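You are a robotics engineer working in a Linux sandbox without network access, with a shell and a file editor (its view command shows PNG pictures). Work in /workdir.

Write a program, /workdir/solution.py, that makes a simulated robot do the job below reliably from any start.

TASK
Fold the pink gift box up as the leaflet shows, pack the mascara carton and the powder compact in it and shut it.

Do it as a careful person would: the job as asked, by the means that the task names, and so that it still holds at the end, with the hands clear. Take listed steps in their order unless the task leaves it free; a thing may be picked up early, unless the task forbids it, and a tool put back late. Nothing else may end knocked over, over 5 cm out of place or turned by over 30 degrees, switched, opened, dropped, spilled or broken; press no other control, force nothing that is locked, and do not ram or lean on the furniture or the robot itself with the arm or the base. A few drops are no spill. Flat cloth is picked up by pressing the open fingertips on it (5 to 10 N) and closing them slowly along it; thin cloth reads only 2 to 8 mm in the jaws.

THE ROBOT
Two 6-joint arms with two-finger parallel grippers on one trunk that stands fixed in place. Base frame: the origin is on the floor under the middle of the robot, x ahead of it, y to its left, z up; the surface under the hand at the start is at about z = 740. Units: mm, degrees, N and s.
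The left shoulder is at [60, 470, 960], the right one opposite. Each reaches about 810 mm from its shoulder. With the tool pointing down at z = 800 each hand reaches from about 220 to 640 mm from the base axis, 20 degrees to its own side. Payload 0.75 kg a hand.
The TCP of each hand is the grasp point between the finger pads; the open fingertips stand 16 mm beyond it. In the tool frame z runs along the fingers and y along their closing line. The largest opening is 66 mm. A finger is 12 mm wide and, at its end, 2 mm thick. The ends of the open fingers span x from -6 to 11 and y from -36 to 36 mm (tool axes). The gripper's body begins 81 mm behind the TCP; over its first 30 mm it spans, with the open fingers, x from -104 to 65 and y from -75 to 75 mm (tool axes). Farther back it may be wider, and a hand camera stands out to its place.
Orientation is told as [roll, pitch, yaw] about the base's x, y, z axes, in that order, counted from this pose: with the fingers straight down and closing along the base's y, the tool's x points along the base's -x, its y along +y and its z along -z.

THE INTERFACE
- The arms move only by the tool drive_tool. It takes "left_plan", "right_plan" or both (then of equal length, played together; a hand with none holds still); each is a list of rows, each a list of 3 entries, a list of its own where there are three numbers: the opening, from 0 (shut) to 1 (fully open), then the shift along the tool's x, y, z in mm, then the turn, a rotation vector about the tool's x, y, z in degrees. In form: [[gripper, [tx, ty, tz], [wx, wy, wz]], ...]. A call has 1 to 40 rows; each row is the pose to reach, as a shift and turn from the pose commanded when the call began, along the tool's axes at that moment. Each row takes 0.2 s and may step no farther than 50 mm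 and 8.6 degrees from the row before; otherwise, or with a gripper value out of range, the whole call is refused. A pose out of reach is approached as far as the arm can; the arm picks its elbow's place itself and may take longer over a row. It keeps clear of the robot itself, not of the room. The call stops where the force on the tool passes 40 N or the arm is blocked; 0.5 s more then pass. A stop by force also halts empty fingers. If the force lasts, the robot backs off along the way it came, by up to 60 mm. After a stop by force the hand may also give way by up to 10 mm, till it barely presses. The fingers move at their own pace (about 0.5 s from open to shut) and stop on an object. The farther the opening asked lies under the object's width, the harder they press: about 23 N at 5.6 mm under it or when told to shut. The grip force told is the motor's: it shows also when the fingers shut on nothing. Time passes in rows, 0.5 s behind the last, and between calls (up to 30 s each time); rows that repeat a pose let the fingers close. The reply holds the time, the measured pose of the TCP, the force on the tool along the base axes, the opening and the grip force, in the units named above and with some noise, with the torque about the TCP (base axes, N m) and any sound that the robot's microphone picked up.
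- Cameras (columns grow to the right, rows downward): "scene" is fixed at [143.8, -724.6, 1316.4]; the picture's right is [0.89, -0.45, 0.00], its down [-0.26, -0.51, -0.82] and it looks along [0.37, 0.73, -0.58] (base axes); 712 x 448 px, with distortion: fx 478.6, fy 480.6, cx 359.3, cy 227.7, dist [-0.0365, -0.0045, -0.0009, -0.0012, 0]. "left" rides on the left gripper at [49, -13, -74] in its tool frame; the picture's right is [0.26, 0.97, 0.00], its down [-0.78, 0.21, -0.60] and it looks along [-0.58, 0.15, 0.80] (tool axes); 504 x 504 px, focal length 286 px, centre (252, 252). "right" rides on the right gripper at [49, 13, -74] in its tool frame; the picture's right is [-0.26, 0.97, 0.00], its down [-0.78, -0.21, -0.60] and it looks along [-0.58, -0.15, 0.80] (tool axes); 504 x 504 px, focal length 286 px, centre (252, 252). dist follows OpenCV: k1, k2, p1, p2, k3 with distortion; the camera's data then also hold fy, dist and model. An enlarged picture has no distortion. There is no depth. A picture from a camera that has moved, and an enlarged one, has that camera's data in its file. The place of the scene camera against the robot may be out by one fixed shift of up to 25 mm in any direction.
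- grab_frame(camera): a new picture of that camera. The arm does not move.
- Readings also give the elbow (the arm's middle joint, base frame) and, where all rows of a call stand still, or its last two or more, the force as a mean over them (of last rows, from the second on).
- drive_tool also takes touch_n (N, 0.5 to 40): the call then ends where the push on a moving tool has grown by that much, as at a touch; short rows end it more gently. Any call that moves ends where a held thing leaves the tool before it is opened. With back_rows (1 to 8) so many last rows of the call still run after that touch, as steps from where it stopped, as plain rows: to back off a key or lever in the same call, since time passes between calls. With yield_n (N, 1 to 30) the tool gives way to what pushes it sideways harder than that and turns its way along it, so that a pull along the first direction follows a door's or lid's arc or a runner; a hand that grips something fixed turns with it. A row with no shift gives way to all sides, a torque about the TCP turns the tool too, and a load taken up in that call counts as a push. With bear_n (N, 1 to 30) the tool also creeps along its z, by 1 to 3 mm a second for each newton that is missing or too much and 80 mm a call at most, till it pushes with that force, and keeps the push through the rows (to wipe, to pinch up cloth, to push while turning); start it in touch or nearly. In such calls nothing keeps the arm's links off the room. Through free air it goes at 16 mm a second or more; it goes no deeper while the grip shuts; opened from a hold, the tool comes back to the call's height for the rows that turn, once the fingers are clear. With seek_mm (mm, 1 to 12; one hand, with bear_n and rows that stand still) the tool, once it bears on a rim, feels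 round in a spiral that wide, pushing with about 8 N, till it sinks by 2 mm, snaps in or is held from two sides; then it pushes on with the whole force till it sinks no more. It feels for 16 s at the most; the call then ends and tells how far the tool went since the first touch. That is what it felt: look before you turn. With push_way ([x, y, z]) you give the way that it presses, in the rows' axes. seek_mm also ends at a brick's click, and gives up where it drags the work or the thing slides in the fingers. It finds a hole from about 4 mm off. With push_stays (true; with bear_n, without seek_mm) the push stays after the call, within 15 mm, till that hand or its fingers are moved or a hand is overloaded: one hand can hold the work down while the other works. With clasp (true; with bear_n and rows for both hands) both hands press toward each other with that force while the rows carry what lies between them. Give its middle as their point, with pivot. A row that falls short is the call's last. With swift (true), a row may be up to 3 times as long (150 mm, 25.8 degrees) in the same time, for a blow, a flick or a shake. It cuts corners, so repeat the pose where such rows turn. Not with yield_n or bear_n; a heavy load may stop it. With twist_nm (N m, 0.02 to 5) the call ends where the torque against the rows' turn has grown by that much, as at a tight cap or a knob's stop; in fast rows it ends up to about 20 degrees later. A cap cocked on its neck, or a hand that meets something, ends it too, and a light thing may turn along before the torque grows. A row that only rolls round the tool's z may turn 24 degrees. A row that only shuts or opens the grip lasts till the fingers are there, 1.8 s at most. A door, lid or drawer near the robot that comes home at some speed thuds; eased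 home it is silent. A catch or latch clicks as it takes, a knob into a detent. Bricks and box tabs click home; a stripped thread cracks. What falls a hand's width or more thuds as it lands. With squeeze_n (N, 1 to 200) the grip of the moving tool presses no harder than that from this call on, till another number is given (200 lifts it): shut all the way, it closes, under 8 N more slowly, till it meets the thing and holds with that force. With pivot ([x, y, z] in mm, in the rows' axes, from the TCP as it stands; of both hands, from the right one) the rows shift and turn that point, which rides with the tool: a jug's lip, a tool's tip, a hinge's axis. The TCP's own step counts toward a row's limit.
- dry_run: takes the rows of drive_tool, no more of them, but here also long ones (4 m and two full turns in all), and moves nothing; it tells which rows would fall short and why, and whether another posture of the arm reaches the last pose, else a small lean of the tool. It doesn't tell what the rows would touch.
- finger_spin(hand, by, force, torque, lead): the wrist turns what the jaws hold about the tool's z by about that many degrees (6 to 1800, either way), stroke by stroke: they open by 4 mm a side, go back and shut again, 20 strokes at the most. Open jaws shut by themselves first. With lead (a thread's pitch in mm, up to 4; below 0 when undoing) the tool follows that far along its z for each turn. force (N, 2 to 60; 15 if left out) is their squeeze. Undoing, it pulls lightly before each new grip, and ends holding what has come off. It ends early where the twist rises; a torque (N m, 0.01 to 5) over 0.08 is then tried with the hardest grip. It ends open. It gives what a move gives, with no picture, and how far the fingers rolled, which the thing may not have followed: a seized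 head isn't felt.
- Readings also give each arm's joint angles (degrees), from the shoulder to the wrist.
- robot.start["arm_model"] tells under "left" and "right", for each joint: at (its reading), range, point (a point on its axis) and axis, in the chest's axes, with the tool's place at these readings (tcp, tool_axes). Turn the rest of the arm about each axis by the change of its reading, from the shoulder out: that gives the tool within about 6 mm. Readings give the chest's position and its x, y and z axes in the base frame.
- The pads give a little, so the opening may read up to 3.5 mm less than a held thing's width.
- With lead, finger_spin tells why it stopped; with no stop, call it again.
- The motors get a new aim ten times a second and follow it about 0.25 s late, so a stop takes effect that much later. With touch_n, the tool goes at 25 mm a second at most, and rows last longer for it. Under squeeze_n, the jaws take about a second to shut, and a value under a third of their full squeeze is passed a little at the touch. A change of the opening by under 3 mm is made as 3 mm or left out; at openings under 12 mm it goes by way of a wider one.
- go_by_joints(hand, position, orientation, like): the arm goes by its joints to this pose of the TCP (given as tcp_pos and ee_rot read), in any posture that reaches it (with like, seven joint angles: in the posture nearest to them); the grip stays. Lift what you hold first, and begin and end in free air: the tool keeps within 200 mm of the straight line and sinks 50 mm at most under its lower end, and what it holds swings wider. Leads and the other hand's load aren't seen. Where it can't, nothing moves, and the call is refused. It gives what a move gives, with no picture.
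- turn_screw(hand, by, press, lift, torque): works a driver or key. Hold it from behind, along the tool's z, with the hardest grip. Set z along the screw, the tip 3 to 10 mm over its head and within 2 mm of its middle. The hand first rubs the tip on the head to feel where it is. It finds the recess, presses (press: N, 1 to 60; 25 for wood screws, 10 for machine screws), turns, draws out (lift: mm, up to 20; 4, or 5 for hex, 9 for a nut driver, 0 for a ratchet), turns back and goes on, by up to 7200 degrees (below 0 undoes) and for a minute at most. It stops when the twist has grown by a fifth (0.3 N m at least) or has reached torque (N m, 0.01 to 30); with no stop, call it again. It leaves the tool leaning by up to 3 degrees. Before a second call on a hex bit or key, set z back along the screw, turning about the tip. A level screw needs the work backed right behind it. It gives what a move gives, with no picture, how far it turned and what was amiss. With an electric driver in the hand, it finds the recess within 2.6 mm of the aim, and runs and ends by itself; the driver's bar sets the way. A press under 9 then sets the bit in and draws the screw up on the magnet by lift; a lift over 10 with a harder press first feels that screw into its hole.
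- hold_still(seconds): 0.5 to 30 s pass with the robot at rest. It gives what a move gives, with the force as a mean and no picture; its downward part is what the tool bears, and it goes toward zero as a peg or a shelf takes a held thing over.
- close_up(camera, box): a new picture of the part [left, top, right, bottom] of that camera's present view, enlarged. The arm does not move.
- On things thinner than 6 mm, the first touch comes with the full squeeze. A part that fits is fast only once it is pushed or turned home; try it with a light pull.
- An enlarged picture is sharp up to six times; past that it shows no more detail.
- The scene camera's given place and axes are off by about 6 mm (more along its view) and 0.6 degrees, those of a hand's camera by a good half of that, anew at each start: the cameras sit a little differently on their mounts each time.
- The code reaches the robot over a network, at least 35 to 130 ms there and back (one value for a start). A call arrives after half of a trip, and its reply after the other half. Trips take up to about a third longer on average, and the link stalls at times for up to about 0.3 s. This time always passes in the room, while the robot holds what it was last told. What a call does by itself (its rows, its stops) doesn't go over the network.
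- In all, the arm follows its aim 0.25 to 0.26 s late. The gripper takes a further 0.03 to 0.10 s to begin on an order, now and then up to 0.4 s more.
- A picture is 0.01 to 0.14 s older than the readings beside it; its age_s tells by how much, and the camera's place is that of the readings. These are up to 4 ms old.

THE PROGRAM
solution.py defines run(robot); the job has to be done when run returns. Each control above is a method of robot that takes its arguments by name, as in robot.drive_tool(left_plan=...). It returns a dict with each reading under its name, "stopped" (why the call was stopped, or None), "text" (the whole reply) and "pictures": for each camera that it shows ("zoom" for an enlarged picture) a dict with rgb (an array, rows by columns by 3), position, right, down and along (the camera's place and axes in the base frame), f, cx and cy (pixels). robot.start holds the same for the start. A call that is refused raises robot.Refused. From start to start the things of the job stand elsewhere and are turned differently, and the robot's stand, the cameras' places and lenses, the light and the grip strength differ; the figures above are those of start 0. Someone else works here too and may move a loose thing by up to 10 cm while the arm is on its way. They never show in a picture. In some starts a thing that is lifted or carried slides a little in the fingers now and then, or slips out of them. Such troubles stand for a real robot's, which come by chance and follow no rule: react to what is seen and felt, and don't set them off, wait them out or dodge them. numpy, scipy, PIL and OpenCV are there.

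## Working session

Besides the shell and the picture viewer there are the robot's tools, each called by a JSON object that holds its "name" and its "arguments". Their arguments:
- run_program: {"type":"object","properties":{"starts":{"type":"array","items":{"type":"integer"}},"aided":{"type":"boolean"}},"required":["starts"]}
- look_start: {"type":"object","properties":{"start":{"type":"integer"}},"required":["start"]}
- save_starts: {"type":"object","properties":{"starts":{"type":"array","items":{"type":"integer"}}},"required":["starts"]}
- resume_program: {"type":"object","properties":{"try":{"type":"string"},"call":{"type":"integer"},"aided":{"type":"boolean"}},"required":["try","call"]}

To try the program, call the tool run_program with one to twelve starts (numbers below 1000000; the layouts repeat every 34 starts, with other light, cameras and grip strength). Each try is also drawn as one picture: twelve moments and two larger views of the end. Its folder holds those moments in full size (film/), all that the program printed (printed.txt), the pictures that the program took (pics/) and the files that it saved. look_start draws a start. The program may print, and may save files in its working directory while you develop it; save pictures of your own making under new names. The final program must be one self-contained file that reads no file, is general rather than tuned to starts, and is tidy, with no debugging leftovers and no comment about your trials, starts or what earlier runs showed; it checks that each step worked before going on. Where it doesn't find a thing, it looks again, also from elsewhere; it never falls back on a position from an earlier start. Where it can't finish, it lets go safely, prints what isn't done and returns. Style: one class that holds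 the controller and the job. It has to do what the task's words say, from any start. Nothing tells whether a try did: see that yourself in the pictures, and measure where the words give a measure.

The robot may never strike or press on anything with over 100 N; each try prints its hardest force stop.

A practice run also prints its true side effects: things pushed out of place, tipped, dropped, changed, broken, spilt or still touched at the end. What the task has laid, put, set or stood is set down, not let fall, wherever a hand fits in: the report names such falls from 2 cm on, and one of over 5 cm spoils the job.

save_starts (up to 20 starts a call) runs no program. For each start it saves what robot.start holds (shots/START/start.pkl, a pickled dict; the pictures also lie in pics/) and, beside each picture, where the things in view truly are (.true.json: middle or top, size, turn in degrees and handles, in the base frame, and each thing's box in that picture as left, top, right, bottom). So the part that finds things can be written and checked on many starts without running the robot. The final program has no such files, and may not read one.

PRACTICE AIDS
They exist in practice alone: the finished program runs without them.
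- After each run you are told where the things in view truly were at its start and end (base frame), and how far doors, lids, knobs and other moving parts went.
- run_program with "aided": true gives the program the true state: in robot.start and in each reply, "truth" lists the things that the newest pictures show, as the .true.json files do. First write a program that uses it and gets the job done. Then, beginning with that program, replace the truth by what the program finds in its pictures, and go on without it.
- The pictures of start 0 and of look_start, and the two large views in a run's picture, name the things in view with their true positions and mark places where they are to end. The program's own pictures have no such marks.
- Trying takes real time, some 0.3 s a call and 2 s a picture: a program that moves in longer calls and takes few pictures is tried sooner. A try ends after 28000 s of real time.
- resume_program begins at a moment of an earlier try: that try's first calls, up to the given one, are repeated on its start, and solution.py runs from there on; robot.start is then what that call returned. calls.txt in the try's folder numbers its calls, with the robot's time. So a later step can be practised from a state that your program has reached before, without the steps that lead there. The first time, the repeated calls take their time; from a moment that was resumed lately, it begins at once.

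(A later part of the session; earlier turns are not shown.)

View /workdir/pics/zoom_074.png

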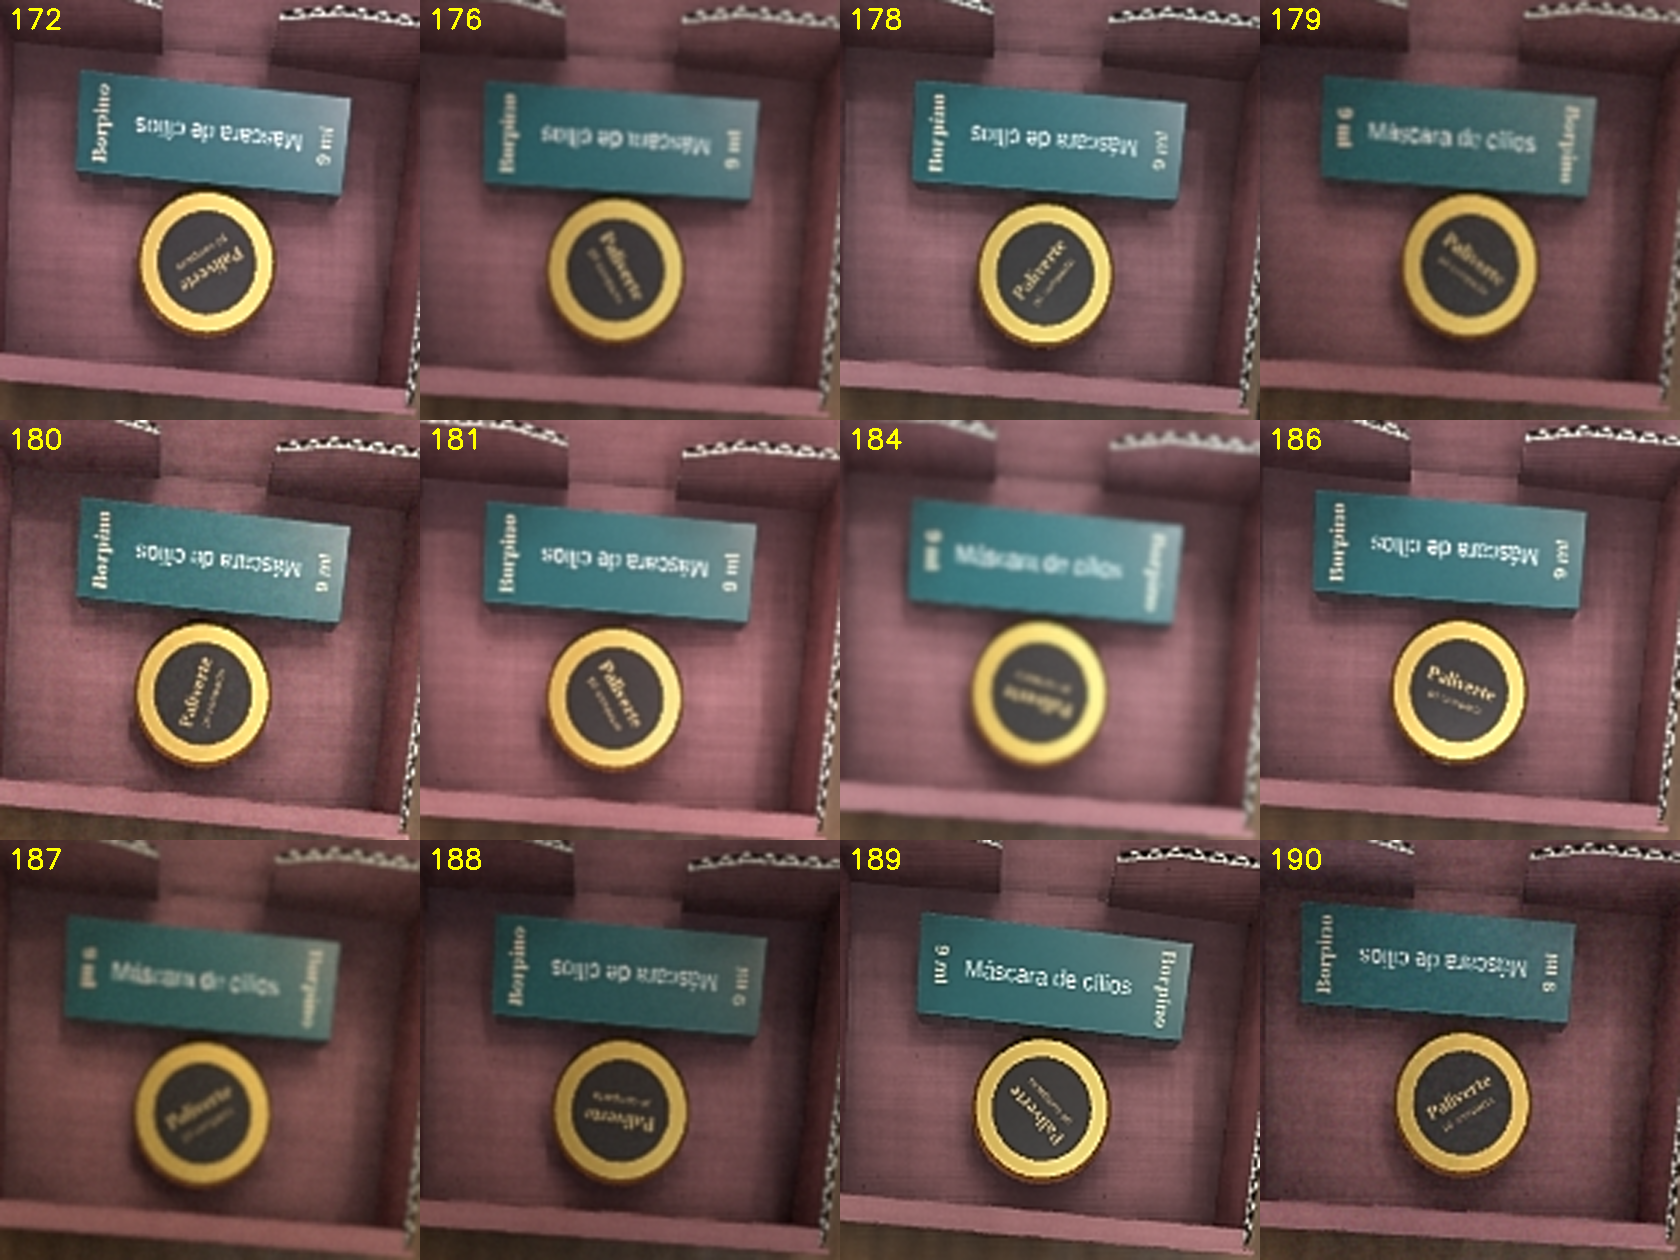

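{"name": "run_program", "arguments": {"starts": [191,193,194,195,196,197,198,199,200,201,202,203]}}

```text
start 191: the program ran to its end; ended at 1189 s after 563 calls; force stops 0; side effects: none; picture: runs/075_start191/film.png
truly, at the start (base frame, mm): pink gift box middle [343.0, -153.0, 741.0], turned -177.0 degrees; mascara carton middle [471.0, 90.0, 749.0], turned 92.0 degrees; pink gift box inside top [343.0, -154.0, 743.0], turned -177.0 degrees; powder compact middle [277.0, 156.0, 749.0], turned -163.0 degrees; pink gift box inner wall middle [335.0, 3.0, 741.0], turned to -0.0 degrees (shut 90.0, open 0.0); pink gift box wall top middle [337.0, -28.0, 741.0], turned to -0.0 degrees (shut 90.0, open 0.0); pink gift box front wall middle [338.0, -58.0, 741.0], turned to -0.0 degrees (shut 90.0, open 0.0); pink gift box left front ear middle [447.0, -55.0, 741.0], turned to -0.0 degrees (shut 90.0, open 0.0); pink gift box right side middle [234.0, -158.0, 741.0], turned to -0.0 degrees (shut 90.0, open 0.0); pink gift box back wall middle [347.0, -247.0, 741.0], turned to -0.0 degrees (shut 90.0, open 0.0); pink gift box right front ear middle [229.0, -65.0, 741.0], turned to -0.0 degrees (shut 90.0, open 0.0); pink gift box right back ear middle [238.0, -250.0, 741.0], turned to 0.0 degrees (shut 90.0, open 0.0); pink gift box left side middle [452.0, -147.0, 741.0], turned to -0.0 degrees (shut 90.0, open 0.0); pink gift box left back ear middle [456.0, -240.0, 741.0], turned to 0.0 degrees (shut 90.0, open 0.0); pink gift box lid middle [352.0, -336.0, 741.0], turned to -0.0 degrees (shut 90.0, open 0.0); gold flat bead middle [356.0, 310.0, 750.0], turned -90.0 degrees
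truly, at the end (base frame, mm): pink gift box middle [395.0, 2.0, 741.0], turned -180.0 degrees; pink gift box inside top [395.0, 1.0, 743.0], turned -180.0 degrees; gold flat bead middle [356.0, 310.0, 750.0], turned -90.0 degrees; teal round bead middle [356.0, 360.0, 753.0], turned -90.0 degrees; yellow square bead middle [406.0, 310.0, 752.0], turned -90.0 degrees; white round bead middle [406.0, 360.0, 753.0], turned -90.0 degrees; pink square bead middle [456.0, 310.0, 752.0], turned -90.0 degrees; charm ring middle [456.0, 360.0, 762.0], turned -90.0 degrees; charm pin middle [426.0, 460.0, 813.0], turned -90.0 degrees; pink gift box wall top middle [394.0, 66.0, 797.0], turned to 88.2 degrees (shut 90.0, open 0.0); pink gift box front wall middle [394.0, 69.0, 769.0], turned to 89.5 degrees (shut 90.0, open 0.0); pink gift box back wall middle [395.0, -65.0, 769.0], turned to 87.8 degrees (shut 90.0, open 0.0); pink gift box inner wall middle [394.0, 62.0, 770.0], turned to 91.1 degrees (shut 90.0, open 0.0); pink gift box lid flap middle [394.0, 58.0, 770.0], turned to 85.8 degrees (shut 90.0, open 0.0); pink gift box lid middle [395.0, -5.0, 794.0], turned to 94.0 degrees (shut 90.0, open 0.0); pink gift box right lid wing middle [320.0, -3.0, 774.0], turned to 96.3 degrees (shut 90.0, open 0.0)
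truly, parts that move: pink gift box inner wall turns from 90 (shut) to 0 (open) degrees: -0 at the start, -0 to 110.1 on the way, 91.1 at the end; pink gift box wall top turns from 90 (shut) to 0 (open) degrees: -0 at the start, -0 to 97.7 on the way, 88.2 at the end; pink gift box front wall turns from 90 (shut) to 0 (open) degrees: -0 at the start, -0 to 90.4 on the way, 89.5 at the end; pink gift box left front ear turns from 90 (shut) to 0 (open) degrees: -0 at the start, -73.4 to 153.5 on the way, 89.6 at the end; pink gift box right side turns from 90 (shut) to 0 (open) degrees: -0 at the start, -0 to 158.5 on the way, 91.3 at the end; pink gift box back wall turns from 90 (shut) to 0 (open) degrees: -0 at the start, -0.8 to 90.5 on the way, 87.8 at the end; pink gift box right front ear turns from 90 (shut) to 0 (open) degrees: -0 at the start, -70.4 to 149.9 on the way, 89.6 at the end; pink gift box right back ear turns from 90 (shut) to 0 (open) degrees: 0 at the start, -70.3 to 150.2 on the way, 89.5 at the end
the powder compact wasn't set down: stopped in row 3 (left hand): the held thing left the tool; the commanded pose is now the measured one
the powder compact wasn't set down: the box isn't where it was
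The box is folded, packed and shut.

start 193: the program ran to its end; ended at 1208 s after 564 calls; force stops 0; side effects: none; picture: runs/075_start193/film.png
truly, at the start (base frame, mm): pink gift box middle [453.0, -105.0, 741.0], turned 124.0 degrees; mascara carton middle [627.0, 163.0, 749.0], turned -5.0 degrees; pink gift box inside top [451.0, -106.0, 743.0], turned 124.0 degrees; powder compact middle [348.0, 150.0, 749.0], turned -143.0 degrees; pink gift box right front ear middle [469.0, 37.0, 741.0], turned to -0.0 degrees (shut 90.0, open 0.0); gold flat bead middle [406.0, 360.0, 750.0], turned -90.0 degrees; yellow square bead middle [456.0, 360.0, 752.0], turned -90.0 degrees; pink gift box right side middle [392.0, -14.0, 741.0], turned to -0.0 degrees (shut 90.0, open 0.0); pink square bead middle [506.0, 360.0, 752.0], turned -90.0 degrees; pink gift box back wall middle [375.0, -158.0, 741.0], turned to -0.0 degrees (shut 90.0, open 0.0); pink gift box lid middle [301.0, -207.0, 741.0], turned to -0.0 degrees (shut 90.0, open 0.0); pink gift box right lid wing middle [244.0, -128.0, 741.0], turned to 0.0 degrees (shut 90.0, open 0.0); pink gift box right back ear middle [315.0, -66.0, 741.0], turned to 0.0 degrees (shut 90.0, open 0.0); teal round bead middle [406.0, 410.0, 753.0], turned -90.0 degrees; white round bead middle [456.0, 410.0, 753.0], turned -90.0 degrees; pink gift box lid flap middle [231.0, -254.0, 741.0], turned to 0.0 degrees (shut 90.0, open 0.0)
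truly, at the end (base frame, mm): pink gift box middle [395.0, -1.0, 741.0], turned 180.0 degrees; pink gift box inside top [395.0, -3.0, 743.0], turned 180.0 degrees; gold flat bead middle [406.0, 360.0, 750.0], turned -90.0 degrees; teal round bead middle [406.0, 410.0, 753.0], turned -90.0 degrees; yellow square bead middle [456.0, 360.0, 752.0], turned -90.0 degrees; pink gift box wall top middle [395.0, 62.0, 797.0], turned to 89.8 degrees (shut 90.0, open 0.0); white round bead middle [456.0, 410.0, 753.0], turned -90.0 degrees; pink gift box front wall middle [395.0, 65.0, 769.0], turned to 89.5 degrees (shut 90.0, open 0.0); pink square bead middle [506.0, 360.0, 752.0], turned -90.0 degrees; pink gift box back wall middle [394.0, -69.0, 769.0], turned to 87.8 degrees (shut 90.0, open 0.0); pink gift box inner wall middle [395.0, 58.0, 769.0], turned to 89.5 degrees (shut 90.0, open 0.0); pink gift box lid flap middle [395.0, 54.0, 770.0], turned to 85.9 degrees (shut 90.0, open 0.0); charm ring middle [506.0, 410.0, 762.0], turned -90.0 degrees; teal bottle cap middle [381.0, -515.0, 758.0], turned -90.0 degrees; pink gift box lid middle [395.0, -8.0, 795.0], turned to 93.9 degrees (shut 90.0, open 0.0); pink gift box right lid wing middle [320.0, -5.0, 774.0], turned to 95.4 degrees (shut 90.0, open 0.0)
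truly, parts that move: pink gift box right front ear turns from 90 (shut) to 0 (open) degrees: -0 at the start, -70.1 to 150.8 on the way, 89.6 at the end; pink gift box right side turns from 90 (shut) to 0 (open) degrees: -0 at the start, -0 to 158.4 on the way, 91.3 at the end; pink gift box back wall turns from 90 (shut) to 0 (open) degrees: -0 at the start, -0.9 to 90.5 on the way, 87.8 at the end; pink gift box lid turns from 90 (shut) to 0 (open) degrees: -0 at the start, -0.2 to 93.9 on the way, 93.9 at the end; pink gift box right lid wing turns from 90 (shut) to 0 (open) degrees: 0 at the start, 0 to 163 on the way, 95.4 at the end; pink gift box right back ear turns from 90 (shut) to 0 (open) degrees: 0 at the start, -70 to 151.3 on the way, 89.5 at the end; pink gift box lid flap turns from 90 (shut) to 0 (open) degrees: 0 at the start, 0 to 107.1 on the way, 85.9 at the end; pink gift box left lid wing turns from 90 (shut) to 0 (open) degrees: 0 at the start, 0 to 163.9 on the way, 95.6 at the end
the powder compact is in the way: the fingers shut on nothing
The box is folded, packed and shut.

start 194: the program ran to its end; ended at 1186 s after 551 calls; force stops 0; side effects: none; picture: runs/075_start194/film.png
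truly, at the start (base frame, mm): pink gift box middle [395.0, -94.0, 741.0], turned 30.0 degrees; mascara carton middle [531.0, 164.0, 749.0], turned -143.0 degrees; pink gift box inside top [394.0, -92.0, 743.0], turned 30.0 degrees; powder compact middle [299.0, 237.0, 749.0], turned 11.0 degrees; pink gift box left side middle [300.0, -148.0, 741.0], turned to -0.0 degrees (shut 90.0, open 0.0); pink gift box left back ear middle [254.0, -67.0, 741.0], turned to 0.0 degrees (shut 90.0, open 0.0); pink gift box back wall middle [348.0, -12.0, 741.0], turned to -0.0 degrees (shut 90.0, open 0.0); pink gift box left front ear middle [346.0, -228.0, 741.0], turned to -0.0 degrees (shut 90.0, open 0.0); pink gift box front wall middle [441.0, -176.0, 741.0], turned to -0.0 degrees (shut 90.0, open 0.0); pink gift box wall top middle [457.0, -203.0, 741.0], turned to -0.0 degrees (shut 90.0, open 0.0); pink gift box right side middle [490.0, -40.0, 741.0], turned to -0.0 degrees (shut 90.0, open 0.0); pink gift box lid flap middle [263.0, 139.0, 741.0], turned to 0.0 degrees (shut 90.0, open 0.0); pink gift box right lid wing middle [388.0, 116.0, 741.0], turned to 0.0 degrees (shut 90.0, open 0.0); pink gift box left lid wing middle [218.0, 20.0, 741.0], turned to 0.0 degrees (shut 90.0, open 0.0); pink gift box inner wall middle [472.0, -229.0, 741.0], turned to -0.0 degrees (shut 90.0, open 0.0); pink gift box lid middle [304.0, 66.0, 741.0], turned to -0.0 degrees (shut 90.0, open 0.0)
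truly, at the end (base frame, mm): pink gift box middle [394.0, -3.0, 741.0], turned -179.0 degrees; pink gift box inside top [394.0, -4.0, 743.0], turned -179.0 degrees; gold flat bead middle [356.0, 410.0, 750.0], turned -90.0 degrees; yellow square bead middle [406.0, 410.0, 752.0], turned -90.0 degrees; teal bottle cap middle [331.0, -465.0, 758.0], turned -90.0 degrees; teal round bead middle [356.0, 460.0, 753.0], turned -90.0 degrees; pink gift box wall top middle [393.0, 61.0, 797.0], turned to 90.2 degrees (shut 90.0, open 0.0); purple bottle cap middle [396.0, -465.0, 758.0], turned -90.0 degrees; pink square bead middle [456.0, 410.0, 752.0], turned -90.0 degrees; white round bead middle [406.0, 460.0, 753.0], turned -90.0 degrees; pink gift box back wall middle [395.0, -70.0, 769.0], turned to 87.8 degrees (shut 90.0, open 0.0); pink gift box front wall middle [393.0, 64.0, 769.0], turned to 89.5 degrees (shut 90.0, open 0.0); pink gift box inner wall middle [393.0, 57.0, 769.0], turned to 89.1 degrees (shut 90.0, open 0.0); pink gift box lid flap middle [393.0, 53.0, 771.0], turned to 86.3 degrees (shut 90.0, open 0.0); charm ring middle [456.0, 460.0, 762.0], turned -90.0 degrees; pink bottle cap middle [461.0, -465.0, 758.0], turned -90.0 degrees
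truly, parts that move: pink gift box left side turns from 90 (shut) to 0 (open) degrees: -0 at the start, -0 to 159.1 on the way, 91.3 at the end; pink gift box left back ear turns from 90 (shut) to 0 (open) degrees: 0 at the start, -72 to 149 on the way, 89.5 at the end; pink gift box back wall turns from 90 (shut) to 0 (open) degrees: -0 at the start, -1 to 90.5 on the way, 87.8 at the end; pink gift box left front ear turns from 90 (shut) to 0 (open) degrees: -0 at the start, -72.1 to 152 on the way, 89.6 at the end; pink gift box front wall turns from 90 (shut) to 0 (open) degrees: -0 at the start, -0 to 90.4 on the way, 89.5 at the end; pink gift box wall top turns from 90 (shut) to 0 (open) degrees: -0 at the start, -0 to 97.4 on the way, 90.2 at the end; pink gift box right side turns from 90 (shut) to 0 (open) degrees: -0 at the start, -0 to 158.4 on the way, 91.3 at the end; pink gift box lid flap turns from 90 (shut) to 0 (open) degrees: 0 at the start, 0 to 112.9 on the way, 86.3 at the end
The box is folded, packed and shut.

start 195: the program ran to its end; ended at 1058 s after 465 calls; force stops 0; side effects: none; picture: runs/075_start195/film.png
truly, at the start (base frame, mm): pink gift box middle [323.0, 20.0, 741.0], turned 147.0 degrees; mascara carton middle [550.0, 216.0, 749.0], turned 120.0 degrees; pink gift box inside top [322.0, 19.0, 743.0], turned 147.0 degrees; powder compact middle [382.0, 286.0, 749.0], turned -56.0 degrees; pink gift box left back ear middle [365.0, -117.0, 741.0], turned to 0.0 degrees (shut 90.0, open 0.0); pink gift box back wall middle [272.0, -59.0, 741.0], turned to -0.0 degrees (shut 90.0, open 0.0); pink gift box left side middle [415.0, -39.0, 741.0], turned to -0.0 degrees (shut 90.0, open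 0.0); pink gift box left lid wing middle [304.0, -189.0, 741.0], turned to 0.0 degrees (shut 90.0, open 0.0); pink gift box lid middle [224.0, -134.0, 741.0], turned to -0.0 degrees (shut 90.0, open 0.0); pink gift box left front ear middle [465.0, 39.0, 741.0], turned to -0.0 degrees (shut 90.0, open 0.0); pink gift box front wall middle [374.0, 99.0, 741.0], turned to -0.0 degrees (shut 90.0, open 0.0); pink gift box right back ear middle [181.0, 1.0, 741.0], turned to 0.0 degrees (shut 90.0, open 0.0); pink gift box right side middle [231.0, 79.0, 741.0], turned to -0.0 degrees (shut 90.0, open 0.0); pink gift box wall top middle [391.0, 125.0, 741.0], turned to -0.0 degrees (shut 90.0, open 0.0); pink gift box lid flap middle [178.0, -205.0, 741.0], turned to 0.0 degrees (shut 90.0, open 0.0); pink gift box inner wall middle [407.0, 151.0, 741.0], turned to -0.0 degrees (shut 90.0, open 0.0)
truly, at the end (base frame, mm): pink gift box middle [388.0, 5.0, 741.0], turned -178.0 degrees; pink gift box inside top [388.0, 4.0, 743.0], turned -178.0 degrees; teal bottle cap middle [331.0, -415.0, 758.0], turned -90.0 degrees; purple bottle cap middle [396.0, -415.0, 758.0], turned -90.0 degrees; pink gift box wall top middle [386.0, 69.0, 797.0], turned to 88.9 degrees (shut 90.0, open 0.0); gold flat bead middle [356.0, 460.0, 750.0], turned -90.0 degrees; purple perfume bottle middle [331.0, -485.0, 771.0], turned -90.0 degrees; pink bottle cap middle [461.0, -415.0, 758.0], turned -90.0 degrees; yellow square bead middle [406.0, 460.0, 752.0], turned -90.0 degrees; pink gift box front wall middle [386.0, 72.0, 769.0], turned to 89.5 degrees (shut 90.0, open 0.0); pink perfume bottle middle [396.0, -485.0, 771.0], turned -90.0 degrees; pink gift box inner wall middle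 [386.0, 65.0, 769.0], turned to 90.3 degrees (shut 90.0, open 0.0); pink gift box back wall middle [390.0, -62.0, 769.0], turned to 87.8 degrees (shut 90.0, open 0.0); pink gift box lid flap middle [386.0, 61.0, 769.0], turned to 85.7 degrees (shut 90.0, open 0.0); teal round bead middle [356.0, 510.0, 753.0], turned -90.0 degrees; pink square bead middle [456.0, 460.0, 752.0], turned -90.0 degrees
truly, parts that move: pink gift box left back ear turns from 90 (shut) to 0 (open) degrees: 0 at the start, -73.7 to 151 on the way, 89.5 at the end; pink gift box back wall turns from 90 (shut) to 0 (open) degrees: -0 at the start, -0.9 to 90.5 on the way, 87.8 at the end; pink gift box left side turns from 90 (shut) to 0 (open) degrees: -0 at the start, -0 to 159.6 on the way, 91.3 at the end; pink gift box left lid wing turns from 90 (shut) to 0 (open) degrees: 0 at the start, 0 to 167.3 on the way, 97 at the end; pink gift box lid turns from 90 (shut) to 0 (open) degrees: -0 at the start, -0.2 to 94.1 on the way, 94.1 at the end; pink gift box left front ear turns from 90 (shut) to 0 (open) degrees: -0 at the start, -73.8 to 153.4 on the way, 89.6 at the end; pink gift box front wall turns from 90 (shut) to 0 (open) degrees: -0 at the start, -0 to 90.4 on the way, 89.5 at the end; pink gift box right back ear turns from 90 (shut) to 0 (open) degrees: 0 at the start, -68.1 to 151.8 on the way, 89.5 at the end
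The box is folded, packed and shut.

start 196: the program ran to its end; ended at 1129 s after 515 calls; force stops 0; side effects: none; picture: runs/075_start196/film.png
truly, at the start (base frame, mm): pink gift box middle [402.0, -263.0, 741.0], turned 160.0 degrees; mascara carton middle [445.0, 82.0, 749.0], turned 180.0 degrees; pink gift box inside top [401.0, -264.0, 743.0], turned 160.0 degrees; powder compact middle [297.0, 9.0, 749.0], turned 60.0 degrees; pink gift box back wall middle [370.0, -351.0, 741.0], turned to -0.0 degrees (shut 90.0, open 0.0); pink gift box front wall middle [434.0, -174.0, 741.0], turned to -0.0 degrees (shut 90.0, open 0.0); pink gift box right side middle [299.0, -226.0, 741.0], turned to -0.0 degrees (shut 90.0, open 0.0); pink gift box left side middle [505.0, -299.0, 741.0], turned to -0.0 degrees (shut 90.0, open 0.0); pink gift box wall top middle [444.0, -145.0, 741.0], turned to -0.0 degrees (shut 90.0, open 0.0); pink gift box right back ear middle [268.0, -313.0, 741.0], turned to 0.0 degrees (shut 90.0, open 0.0); pink gift box left back ear middle [473.0, -386.0, 741.0], turned to 0.0 degrees (shut 90.0, open 0.0); pink gift box right front ear middle [330.0, -139.0, 741.0], turned to -0.0 degrees (shut 90.0, open 0.0); pink gift box left front ear middle [536.0, -212.0, 741.0], turned to -0.0 degrees (shut 90.0, open 0.0); pink gift box inner wall middle [454.0, -116.0, 741.0], turned to -0.0 degrees (shut 90.0, open 0.0); pink gift box lid middle [340.0, -435.0, 741.0], turned to -0.0 degrees (shut 90.0, open 0.0); gold flat bead middle [356.0, 260.0, 750.0], turned -90.0 degrees
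truly, at the end (base frame, mm): pink gift box middle [395.0, 2.0, 741.0], turned -180.0 degrees; pink gift box inside top [395.0, 0.0, 743.0], turned -180.0 degrees; teal round bead middle [356.0, 310.0, 753.0], turned -90.0 degrees; gold flat bead middle [356.0, 260.0, 750.0], turned -90.0 degrees; yellow square bead middle [406.0, 260.0, 752.0], turned -90.0 degrees; white round bead middle [406.0, 310.0, 753.0], turned -90.0 degrees; charm pin middle [426.0, 410.0, 813.0], turned -90.0 degrees; charm ring middle [456.0, 310.0, 762.0], turned -90.0 degrees; pink square bead middle [456.0, 260.0, 752.0], turned -90.0 degrees; pink gift box wall top middle [395.0, 65.0, 796.0], turned to 91.5 degrees (shut 90.0, open 0.0); pink gift box front wall middle [395.0, 69.0, 769.0], turned to 89.5 degrees (shut 90.0, open 0.0); pink gift box inner wall middle [395.0, 61.0, 769.0], turned to 87.8 degrees (shut 90.0, open 0.0); pink gift box back wall middle [396.0, -66.0, 769.0], turned to 87.8 degrees (shut 90.0, open 0.0); pink gift box lid flap middle [395.0, 57.0, 770.0], turned to 85.9 degrees (shut 90.0, open 0.0); pink gift box lid middle [395.0, -5.0, 795.0], turned to 93.9 degrees (shut 90.0, open 0.0); pink gift box right lid wing middle [319.0, -4.0, 774.0], turned to 93.4 degrees (shut 90.0, open 0.0)
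truly, parts that move: pink gift box back wall turns from 90 (shut) to 0 (open) degrees: -0 at the start, -0.9 to 90.5 on the way, 87.8 at the end; pink gift box front wall turns from 90 (shut) to 0 (open) degrees: -0 at the start, -0 to 90.4 on the way, 89.5 at the end; pink gift box right side turns from 90 (shut) to 0 (open) degrees: -0 at the start, -0 to 154.4 on the way, 90.9 at the end; pink gift box left side turns from 90 (shut) to 0 (open) degrees: -0 at the start, -0 to 159.3 on the way, 91.4 at the end; pink gift box wall top turns from 90 (shut) to 0 (open) degrees: -0 at the start, -0 to 97.6 on the way, 91.5 at the end; pink gift box right back ear turns from 90 (shut) to 0 (open) degrees: 0 at the start, -56.5 to 149.6 on the way, 89.5 at the end; pink gift box left back ear turns from 90 (shut) to 0 (open) degrees: 0 at the start, -72.7 to 150.9 on the way, 89.5 at the end; pink gift box right front ear turns from 90 (shut) to 0 (open) degrees: -0 at the start, -56.5 to 149.1 on the way, 89.6 at the end
the powder compact wasn't set down: stopped in row 10 (left hand): the held thing left the tool; the commanded pose is now the measured one
The box is folded, packed and shut.

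start 197: the program ran to its end; ended at 1157 s after 536 calls; force stops 0; side effects: none; picture: runs/075_start197/film.png
truly, at the start (base frame, mm): pink gift box middle [381.0, -92.0, 741.0], turned -35.0 degrees; mascara carton middle [478.0, 227.0, 749.0], turned -70.0 degrees; pink gift box inside top [382.0, -91.0, 743.0], turned -35.0 degrees; powder compact middle [272.0, 120.0, 749.0], turned -124.0 degrees; pink gift box front wall middle [327.0, -169.0, 741.0], turned to -0.0 degrees (shut 90.0, open 0.0); pink gift box right front ear middle [417.0, -230.0, 741.0], turned to -0.0 degrees (shut 90.0, open 0.0); pink gift box right side middle [470.0, -155.0, 741.0], turned to -0.0 degrees (shut 90.0, open 0.0); pink gift box wall top middle [309.0, -195.0, 741.0], turned to -0.0 degrees (shut 90.0, open 0.0); pink gift box left lid wing middle [408.0, 116.0, 741.0], turned to 0.0 degrees (shut 90.0, open 0.0); pink gift box inner wall middle [291.0, -220.0, 741.0], turned to -0.0 degrees (shut 90.0, open 0.0); pink gift box back wall middle [435.0, -15.0, 741.0], turned to -0.0 degrees (shut 90.0, open 0.0); pink gift box left back ear middle [344.0, 46.0, 741.0], turned to 0.0 degrees (shut 90.0, open 0.0); pink gift box right back ear middle [523.0, -79.0, 741.0], turned to 0.0 degrees (shut 90.0, open 0.0); pink gift box left front ear middle [238.0, -105.0, 741.0], turned to -0.0 degrees (shut 90.0, open 0.0); pink gift box left side middle [291.0, -29.0, 741.0], turned to -0.0 degrees (shut 90.0, open 0.0); yellow square bead middle [406.0, 360.0, 752.0], turned -90.0 degrees
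truly, at the end (base frame, mm): pink gift box middle [397.0, 10.0, 741.0], turned -179.0 degrees; pink gift box inside top [397.0, 8.0, 743.0], turned -179.0 degrees; gold flat bead middle [356.0, 360.0, 750.0], turned -90.0 degrees; yellow square bead middle [406.0, 360.0, 752.0], turned -90.0 degrees; teal round bead middle [356.0, 410.0, 753.0], turned -90.0 degrees; white round bead middle [406.0, 410.0, 753.0], turned -90.0 degrees; pink square bead middle [456.0, 360.0, 752.0], turned -90.0 degrees; pink gift box wall top middle [396.0, 74.0, 797.0], turned to 90.4 degrees (shut 90.0, open 0.0); charm ring middle [456.0, 410.0, 762.0], turned -90.0 degrees; pink gift box front wall middle [396.0, 77.0, 769.0], turned to 89.5 degrees (shut 90.0, open 0.0); pink gift box inner wall middle [396.0, 70.0, 769.0], turned to 88.8 degrees (shut 90.0, open 0.0); pink gift box back wall middle [398.0, -58.0, 769.0], turned to 87.8 degrees (shut 90.0, open 0.0); pink gift box lid flap middle [396.0, 65.0, 770.0], turned to 85.8 degrees (shut 90.0, open 0.0); charm pin middle [426.0, 510.0, 813.0], turned -90.0 degrees; teal bottle cap middle [331.0, -515.0, 758.0], turned -90.0 degrees; purple bottle cap middle [396.0, -515.0, 758.0], turned -90.0 degrees
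truly, parts that move: pink gift box front wall turns from 90 (shut) to 0 (open) degrees: -0 at the start, -0 to 90.4 on the way, 89.5 at the end; pink gift box right front ear turns from 90 (shut) to 0 (open) degrees: -0 at the start, -69.2 to 148.5 on the way, 89.6 at the end; pink gift box right side turns from 90 (shut) to 0 (open) degrees: -0 at the start, -0 to 158.2 on the way, 91 at the end; pink gift box wall top turns from 90 (shut) to 0 (open) degrees: -0 at the start, -0 to 97.7 on the way, 90.4 at the end; pink gift box left lid wing turns from 90 (shut) to 0 (open) degrees: 0 at the start, 0 to 161.7 on the way, 94.2 at the end; pink gift box inner wall turns from 90 (shut) to 0 (open) degrees: -0 at the start, -0.9 to 106.8 on the way, 88.8 at the end; pink gift box back wall turns from 90 (shut) to 0 (open) degrees: -0 at the start, -0.9 to 90.5 on the way, 87.8 at the end; pink gift box left back ear turns from 90 (shut) to 0 (open) degrees: 0 at the start, -68.3 to 152.4 on the way, 89.5 at the end
The box is folded, packed and shut.

start 198: the program ran to its end; ended at 1142 s after 527 calls; force stops 0; side effects: none; picture: runs/075_start198/film.png
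truly, at the start (base frame, mm): pink gift box middle [405.0, -86.0, 741.0], turned 169.0 degrees; mascara carton middle [318.0, 142.0, 749.0], turned 2.0 degrees; pink gift box inside top [404.0, -88.0, 743.0], turned 169.0 degrees; powder compact middle [472.0, 151.0, 749.0], turned -1.0 degrees; pink gift box back wall middle [387.0, -179.0, 741.0], turned to -0.0 degrees (shut 90.0, open 0.0); pink gift box lid middle [369.0, -266.0, 741.0], turned to -0.0 degrees (shut 90.0, open 0.0); gold flat bead middle [406.0, 310.0, 750.0], turned -90.0 degrees; pink gift box right back ear middle [280.0, -156.0, 741.0], turned to 0.0 degrees (shut 90.0, open 0.0); pink gift box inner wall middle [435.0, 67.0, 741.0], turned to -0.0 degrees (shut 90.0, open 0.0); yellow square bead middle [456.0, 310.0, 752.0], turned -90.0 degrees; pink gift box right lid wing middle [273.0, -250.0, 741.0], turned to 0.0 degrees (shut 90.0, open 0.0); pink gift box left back ear middle [494.0, -198.0, 741.0], turned to 0.0 degrees (shut 90.0, open 0.0); pink gift box wall top middle [429.0, 37.0, 741.0], turned to -0.0 degrees (shut 90.0, open 0.0); pink gift box right side middle [298.0, -65.0, 741.0], turned to -0.0 degrees (shut 90.0, open 0.0); pink gift box left lid wing middle [465.0, -287.0, 741.0], turned to 0.0 degrees (shut 90.0, open 0.0); pink gift box right front ear middle [316.0, 26.0, 741.0], turned to -0.0 degrees (shut 90.0, open 0.0)
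truly, at the end (base frame, mm): pink gift box middle [389.0, -3.0, 741.0], turned -179.0 degrees; pink gift box inside top [389.0, -5.0, 743.0], turned -179.0 degrees; gold flat bead middle [406.0, 310.0, 750.0], turned -90.0 degrees; teal round bead middle [406.0, 360.0, 753.0], turned -90.0 degrees; yellow square bead middle [456.0, 310.0, 752.0], turned -90.0 degrees; white round bead middle [456.0, 360.0, 753.0], turned -90.0 degrees; pink gift box wall top middle [388.0, 60.0, 796.0], turned to 90.8 degrees (shut 90.0, open 0.0); pink square bead middle [506.0, 310.0, 752.0], turned -90.0 degrees; pink gift box front wall middle [388.0, 63.0, 769.0], turned to 89.5 degrees (shut 90.0, open 0.0); pink gift box back wall middle [390.0, -71.0, 769.0], turned to 87.8 degrees (shut 90.0, open 0.0); charm ring middle [506.0, 360.0, 762.0], turned -90.0 degrees; pink gift box inner wall middle [388.0, 56.0, 769.0], turned to 88.5 degrees (shut 90.0, open 0.0); pink gift box lid flap middle [388.0, 52.0, 770.0], turned to 85.9 degrees (shut 90.0, open 0.0); charm pin middle [476.0, 460.0, 813.0], turned -90.0 degrees; pink gift box lid middle [389.0, -10.0, 795.0], turned to 93.9 degrees (shut 90.0, open 0.0); pink gift box right lid wing middle [315.0, -9.0, 774.0], turned to 97.1 degrees (shut 90.0, open 0.0)
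truly, parts that move: pink gift box back wall turns from 90 (shut) to 0 (open) degrees: -0 at the start, -0.7 to 90.5 on the way, 87.8 at the end; pink gift box lid turns from 90 (shut) to 0 (open) degrees: -0 at the start, -0.1 to 93.9 on the way, 93.9 at the end; pink gift box right back ear turns from 90 (shut) to 0 (open) degrees: 0 at the start, -69.8 to 149.5 on the way, 89.5 at the end; pink gift box inner wall turns from 90 (shut) to 0 (open) degrees: -0 at the start, -0 to 108.3 on the way, 88.5 at the end; pink gift box right lid wing turns from 90 (shut) to 0 (open) degrees: 0 at the start, 0 to 164.1 on the way, 97.1 at the end; pink gift box left back ear turns from 90 (shut) to 0 (open) degrees: 0 at the start, -74.8 to 152.7 on the way, 89.5 at the end; pink gift box wall top turns from 90 (shut) to 0 (open) degrees: -0 at the start, -0 to 97.3 on the way, 90.8 at the end; pink gift box right side turns from 90 (shut) to 0 (open) degrees: -0 at the start, -0 to 158.3 on the way, 91.3 at the end
the powder compact isn't packed: the fingers shut on nothing
The box is folded, packed and shut.

start 199: the program ran to its end; ended at 1115 s after 520 calls; force stops 0; side effects: none; picture: runs/075_start199/film.png
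truly, at the start (base frame, mm): pink gift box middle [466.0, -90.0, 741.0], turned 174.0 degrees; mascara carton middle [497.0, 180.0, 749.0], turned 2.0 degrees; pink gift box inside top [466.0, -92.0, 743.0], turned 174.0 degrees; powder compact middle [340.0, 170.0, 749.0], turned 172.0 degrees; pink gift box right side middle [357.0, -79.0, 741.0], turned to -0.0 degrees (shut 90.0, open 0.0); pink gift box right back ear middle [348.0, -171.0, 741.0], turned to 0.0 degrees (shut 90.0, open 0.0); pink gift box right front ear middle [367.0, 13.0, 741.0], turned to -0.0 degrees (shut 90.0, open 0.0); pink gift box inner wall middle [481.0, 65.0, 741.0], turned to -0.0 degrees (shut 90.0, open 0.0); pink gift box wall top middle [478.0, 35.0, 741.0], turned to -0.0 degrees (shut 90.0, open 0.0); pink gift box right lid wing middle [350.0, -265.0, 741.0], turned to 0.0 degrees (shut 90.0, open 0.0); pink gift box front wall middle [475.0, 4.0, 741.0], turned to -0.0 degrees (shut 90.0, open 0.0); pink gift box back wall middle [456.0, -184.0, 741.0], turned to -0.0 degrees (shut 90.0, open 0.0); pink gift box lid middle [448.0, -272.0, 741.0], turned to -0.0 degrees (shut 90.0, open 0.0); gold flat bead middle [406.0, 410.0, 750.0], turned -90.0 degrees; yellow square bead middle [456.0, 410.0, 752.0], turned -90.0 degrees; pink gift box left front ear middle [584.0, -9.0, 741.0], turned to -0.0 degrees (shut 90.0, open 0.0)
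truly, at the end (base frame, mm): pink gift box middle [395.0, 3.0, 741.0], turned -179.0 degrees; pink gift box inside top [395.0, 1.0, 743.0], turned -179.0 degrees; gold flat bead middle [406.0, 410.0, 750.0], turned -90.0 degrees; pink gift box wall top middle [395.0, 67.0, 796.0], turned to 91.9 degrees (shut 90.0, open 0.0); teal bottle cap middle [381.0, -465.0, 758.0], turned -90.0 degrees; yellow square bead middle [456.0, 410.0, 752.0], turned -90.0 degrees; teal round bead middle [406.0, 460.0, 753.0], turned -90.0 degrees; pink gift box front wall middle [395.0, 70.0, 769.0], turned to 89.5 degrees (shut 90.0, open 0.0); pink gift box inner wall middle [395.0, 63.0, 769.0], turned to 87.4 degrees (shut 90.0, open 0.0); pink gift box back wall middle [396.0, -65.0, 769.0], turned to 87.8 degrees (shut 90.0, open 0.0); pink gift box lid flap middle [395.0, 58.0, 770.0], turned to 86.2 degrees (shut 90.0, open 0.0); purple bottle cap middle [446.0, -465.0, 758.0], turned -90.0 degrees; white round bead middle [456.0, 460.0, 753.0], turned -90.0 degrees; pink square bead middle [506.0, 410.0, 752.0], turned -90.0 degrees; purple perfume bottle middle [381.0, -535.0, 771.0], turned -90.0 degrees; pink gift box lid middle [395.0, -4.0, 795.0], turned to 93.6 degrees (shut 90.0, open 0.0)
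truly, parts that move: pink gift box right side turns from 90 (shut) to 0 (open) degrees: -0 at the start, -0 to 158.6 on the way, 91.3 at the end; pink gift box right back ear turns from 90 (shut) to 0 (open) degrees: 0 at the start, -70.6 to 150.3 on the way, 89.5 at the end; pink gift box right front ear turns from 90 (shut) to 0 (open) degrees: -0 at the start, -70.7 to 149.1 on the way, 89.6 at the end; pink gift box inner wall turns from 90 (shut) to 0 (open) degrees: -0 at the start, -1 to 108.8 on the way, 87.4 at the end; pink gift box wall top turns from 90 (shut) to 0 (open) degrees: -0 at the start, -0 to 98.3 on the way, 91.9 at the end; pink gift box right lid wing turns from 90 (shut) to 0 (open) degrees: 0 at the start, 0 to 163.9 on the way, 94 at the end; pink gift box front wall turns from 90 (shut) to 0 (open) degrees: -0 at the start, -0 to 90.4 on the way, 89.5 at the end; pink gift box back wall turns from 90 (shut) to 0 (open) degrees: -0 at the start, -1.4 to 90.5 on the way, 87.8 at the end
the powder compact isn't packed: the fingers shut on nothing
The box is folded, packed and shut.

start 200: the program ran to its end; ended at 1290 s after 592 calls; force stops 0; side effects: none; picture: runs/075_start200/film.png
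truly, at the start (base frame, mm): pink gift box middle [411.0, -106.0, 741.0], turned 178.0 degrees; mascara carton middle [547.0, 136.0, 749.0], turned -130.0 degrees; pink gift box inside top [411.0, -108.0, 743.0], turned 178.0 degrees; powder compact middle [361.0, 131.0, 749.0], turned 136.0 degrees; pink gift box right side middle [302.0, -102.0, 741.0], turned to -0.0 degrees (shut 90.0, open 0.0); pink gift box right back ear middle [299.0, -195.0, 741.0], turned to 0.0 degrees (shut 90.0, open 0.0); pink gift box back wall middle [408.0, -200.0, 741.0], turned to -0.0 degrees (shut 90.0, open 0.0); pink gift box inner wall middle [416.0, 50.0, 741.0], turned to -0.0 degrees (shut 90.0, open 0.0); pink gift box right front ear middle [305.0, -10.0, 741.0], turned to -0.0 degrees (shut 90.0, open 0.0); pink gift box wall top middle [415.0, 19.0, 741.0], turned to -0.0 degrees (shut 90.0, open 0.0); pink gift box front wall middle [414.0, -12.0, 741.0], turned to -0.0 degrees (shut 90.0, open 0.0); pink gift box right lid wing middle [308.0, -289.0, 741.0], turned to 0.0 degrees (shut 90.0, open 0.0); pink gift box lid middle [405.0, -289.0, 741.0], turned to -0.0 degrees (shut 90.0, open 0.0); pink gift box left side middle [520.0, -109.0, 741.0], turned to -0.0 degrees (shut 90.0, open 0.0); gold flat bead middle [406.0, 310.0, 750.0], turned -90.0 degrees; pink gift box left back ear middle [517.0, -202.0, 741.0], turned to 0.0 degrees (shut 90.0, open 0.0)
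truly, at the end (base frame, mm): pink gift box middle [394.0, 1.0, 741.0], turned -180.0 degrees; gold flat bead middle [406.0, 310.0, 750.0], turned -90.0 degrees; teal round bead middle [406.0, 360.0, 753.0], turned -90.0 degrees; yellow square bead middle [456.0, 310.0, 752.0], turned -90.0 degrees; white round bead middle [456.0, 360.0, 753.0], turned -90.0 degrees; pink gift box wall top middle [393.0, 64.0, 797.0], turned to 82.9 degrees (shut 90.0, open 0.0); pink square bead middle [506.0, 310.0, 752.0], turned -90.0 degrees; pink gift box front wall middle [393.0, 67.0, 769.0], turned to 89.5 degrees (shut 90.0, open 0.0); charm ring middle [506.0, 360.0, 762.0], turned -90.0 degrees; pink gift box inner wall middle [393.0, 60.0, 770.0], turned to 96.3 degrees (shut 90.0, open 0.0); pink gift box lid flap middle [393.0, 56.0, 773.0], turned to 87.5 degrees (shut 90.0, open 0.0); pink gift box back wall middle [394.0, -67.0, 769.0], turned to 87.7 degrees (shut 90.0, open 0.0); charm pin middle [476.0, 460.0, 813.0], turned -90.0 degrees; pink gift box lid middle [394.0, -7.0, 796.0], turned to 92.3 degrees (shut 90.0, open 0.0); pink gift box right lid wing middle [318.0, -4.0, 776.0], turned to 94.3 degrees (shut 90.0, open 0.0); pink gift box right side middle [312.0, 0.0, 769.0], turned to 90.4 degrees (shut 90.0, open 0.0)
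truly, parts that move: pink gift box right side turns from 90 (shut) to 0 (open) degrees: -0 at the start, -0 to 155.3 on the way, 90.4 at the end; pink gift box right back ear turns from 90 (shut) to 0 (open) degrees: 0 at the start, -59.4 to 151 on the way, 89.5 at the end; pink gift box back wall turns from 90 (shut) to 0 (open) degrees: -0 at the start, -0.8 to 90.5 on the way, 87.7 at the end; pink gift box inner wall turns from 90 (shut) to 0 (open) degrees: -0 at the start, -0 to 105.6 on the way, 96.3 at the end; pink gift box right front ear turns from 90 (shut) to 0 (open) degrees: -0 at the start, -59.5 to 147.8 on the way, 89.6 at the end; pink gift box wall top turns from 90 (shut) to 0 (open) degrees: -0 at the start, -0 to 98.4 on the way, 82.9 at the end; pink gift box front wall turns from 90 (shut) to 0 (open) degrees: -0 at the start, -0 to 90.4 on the way, 89.5 at the end; pink gift box right lid wing turns from 90 (shut) to 0 (open) degrees: 0 at the start, 0 to 160.8 on the way, 94.3 at the end
the mascara carton isn't packed: the fingers shut on nothing
The box is folded, packed and shut.

start 201: the program ran to its end; ended at 1038 s after 460 calls; force stops 0; side effects: none; picture: runs/075_start201/film.png
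truly, at the start (base frame, mm): pink gift box middle [386.0, -6.0, 741.0], turned -179.0 degrees; mascara carton middle [551.0, 197.0, 749.0], turned 11.0 degrees; pink gift box inside top [386.0, -8.0, 743.0], turned -179.0 degrees; powder compact middle [409.0, 224.0, 749.0], turned 161.0 degrees; pink gift box back wall middle [388.0, -100.0, 741.0], turned to -0.0 degrees (shut 90.0, open 0.0); pink gift box right back ear middle [279.0, -101.0, 741.0], turned to 0.0 degrees (shut 90.0, open 0.0); pink gift box right side middle [277.0, -8.0, 741.0], turned to -0.0 degrees (shut 90.0, open 0.0); pink gift box lid middle [390.0, -189.0, 741.0], turned to -0.0 degrees (shut 90.0, open 0.0); pink gift box right lid wing middle [292.0, -194.0, 741.0], turned to 0.0 degrees (shut 90.0, open 0.0); pink gift box inner wall middle [383.0, 149.0, 741.0], turned to -0.0 degrees (shut 90.0, open 0.0); pink gift box left back ear middle [497.0, -96.0, 741.0], turned to 0.0 degrees (shut 90.0, open 0.0); pink gift box wall top middle [383.0, 119.0, 741.0], turned to -0.0 degrees (shut 90.0, open 0.0); pink gift box left side middle [495.0, -4.0, 741.0], turned to -0.0 degrees (shut 90.0, open 0.0); pink gift box left lid wing middle [487.0, -190.0, 741.0], turned to 0.0 degrees (shut 90.0, open 0.0); pink gift box front wall middle [384.0, 88.0, 741.0], turned to -0.0 degrees (shut 90.0, open 0.0); pink gift box right front ear middle [275.0, 84.0, 741.0], turned to -0.0 degrees (shut 90.0, open 0.0)
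truly, at the end (base frame, mm): pink gift box middle [392.0, 1.0, 741.0], turned -179.0 degrees; pink gift box inside top [392.0, 0.0, 743.0], turned -179.0 degrees; pink gift box wall top middle [392.0, 65.0, 797.0], turned to 88.5 degrees (shut 90.0, open 0.0); gold flat bead middle [456.0, 410.0, 750.0], turned -90.0 degrees; pink gift box front wall middle [392.0, 68.0, 769.0], turned to 89.5 degrees (shut 90.0, open 0.0); teal bottle cap middle [431.0, -465.0, 758.0], turned -90.0 degrees; pink gift box inner wall middle [392.0, 61.0, 770.0], turned to 90.7 degrees (shut 90.0, open 0.0); pink gift box back wall middle [393.0, -66.0, 769.0], turned to 87.8 degrees (shut 90.0, open 0.0); pink gift box lid flap middle [392.0, 57.0, 769.0], turned to 85.7 degrees (shut 90.0, open 0.0); teal round bead middle [456.0, 460.0, 753.0], turned -90.0 degrees; yellow square bead middle [506.0, 410.0, 752.0], turned -90.0 degrees; pink gift box lid middle [392.0, -6.0, 794.0], turned to 94.1 degrees (shut 90.0, open 0.0); purple bottle cap middle [496.0, -465.0, 758.0], turned -90.0 degrees; pink gift box right lid wing middle [317.0, -4.0, 774.0], turned to 94.5 degrees (shut 90.0, open 0.0); pink gift box right side middle [311.0, 1.0, 769.0], turned to 90.6 degrees (shut 90.0, open 0.0); white round bead middle [506.0, 460.0, 753.0], turned -90.0 degrees
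truly, parts that move: pink gift box back wall turns from 90 (shut) to 0 (open) degrees: -0 at the start, -0.8 to 90.4 on the way, 87.8 at the end; pink gift box right back ear turns from 90 (shut) to 0 (open) degrees: 0 at the start, -69.9 to 147.5 on the way, 89.5 at the end; pink gift box right side turns from 90 (shut) to 0 (open) degrees: -0 at the start, -0 to 158.4 on the way, 90.6 at the end; pink gift box lid turns from 90 (shut) to 0 (open) degrees: -0 at the start, -0.2 to 94.1 on the way, 94.1 at the end; pink gift box right lid wing turns from 90 (shut) to 0 (open) degrees: 0 at the start, 0 to 161.6 on the way, 94.5 at the end; pink gift box inner wall turns from 90 (shut) to 0 (open) degrees: -0 at the start, -0 to 109.2 on the way, 90.7 at the end; pink gift box left back ear turns from 90 (shut) to 0 (open) degrees: 0 at the start, -76 to 150.7 on the way, 89.5 at the end; pink gift box wall top turns from 90 (shut) to 0 (open) degrees: -0 at the start, -0 to 97.7 on the way, 88.5 at the end
The box is folded, packed and shut.

start 202: the program ran to its end; ended at 1073 s after 482 calls; force stops 0; side effects: none; picture: runs/075_start202/film.png
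truly, at the start (base frame, mm): pink gift box middle [454.0, -60.0, 741.0], turned 159.0 degrees; mascara carton middle [533.0, 233.0, 749.0], turned -11.0 degrees; pink gift box inside top [454.0, -62.0, 743.0], turned 159.0 degrees; powder compact middle [307.0, 240.0, 749.0], turned -125.0 degrees; pink gift box right back ear middle [320.0, -108.0, 741.0], turned to 0.0 degrees (shut 90.0, open 0.0); pink gift box right side middle [352.0, -22.0, 741.0], turned to -0.0 degrees (shut 90.0, open 0.0); pink gift box right front ear middle [385.0, 65.0, 741.0], turned to -0.0 degrees (shut 90.0, open 0.0); pink gift box right lid wing middle [297.0, -200.0, 741.0], turned to 0.0 degrees (shut 90.0, open 0.0); pink gift box back wall middle [421.0, -149.0, 741.0], turned to -0.0 degrees (shut 90.0, open 0.0); pink gift box lid middle [389.0, -232.0, 741.0], turned to -0.0 degrees (shut 90.0, open 0.0); pink gift box front wall middle [488.0, 28.0, 741.0], turned to -0.0 degrees (shut 90.0, open 0.0); pink gift box inner wall middle [510.0, 85.0, 741.0], turned to -0.0 degrees (shut 90.0, open 0.0); pink gift box wall top middle [499.0, 57.0, 741.0], turned to -0.0 degrees (shut 90.0, open 0.0); pink gift box lid flap middle [360.0, -311.0, 741.0], turned to 0.0 degrees (shut 90.0, open 0.0); pink gift box left back ear middle [524.0, -186.0, 741.0], turned to 0.0 degrees (shut 90.0, open 0.0); pink gift box left side middle [556.0, -99.0, 741.0], turned to -0.0 degrees (shut 90.0, open 0.0)
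truly, at the end (base frame, mm): pink gift box middle [391.0, 2.0, 741.0], turned 180.0 degrees; pink gift box inside top [391.0, 1.0, 743.0], turned 180.0 degrees; gold flat bead middle [406.0, 410.0, 750.0], turned -90.0 degrees; pink gift box wall top middle [392.0, 66.0, 797.0], turned to 86.1 degrees (shut 90.0, open 0.0); teal bottle cap middle [381.0, -465.0, 758.0], turned -90.0 degrees; yellow square bead middle [456.0, 410.0, 752.0], turned -90.0 degrees; teal round bead middle [406.0, 460.0, 753.0], turned -90.0 degrees; pink gift box front wall middle [392.0, 69.0, 769.0], turned to 89.5 degrees (shut 90.0, open 0.0); pink gift box inner wall middle [392.0, 62.0, 770.0], turned to 93.1 degrees (shut 90.0, open 0.0); pink gift box back wall middle [391.0, -65.0, 769.0], turned to 87.8 degrees (shut 90.0, open 0.0); pink gift box lid flap middle [392.0, 58.0, 770.0], turned to 85.9 degrees (shut 90.0, open 0.0); purple bottle cap middle [446.0, -465.0, 758.0], turned -90.0 degrees; white round bead middle [456.0, 460.0, 753.0], turned -90.0 degrees; pink square bead middle [506.0, 410.0, 752.0], turned -90.0 degrees; purple perfume bottle middle [381.0, -535.0, 771.0], turned -90.0 degrees; pink gift box lid middle [391.0, -5.0, 795.0], turned to 93.9 degrees (shut 90.0, open 0.0)
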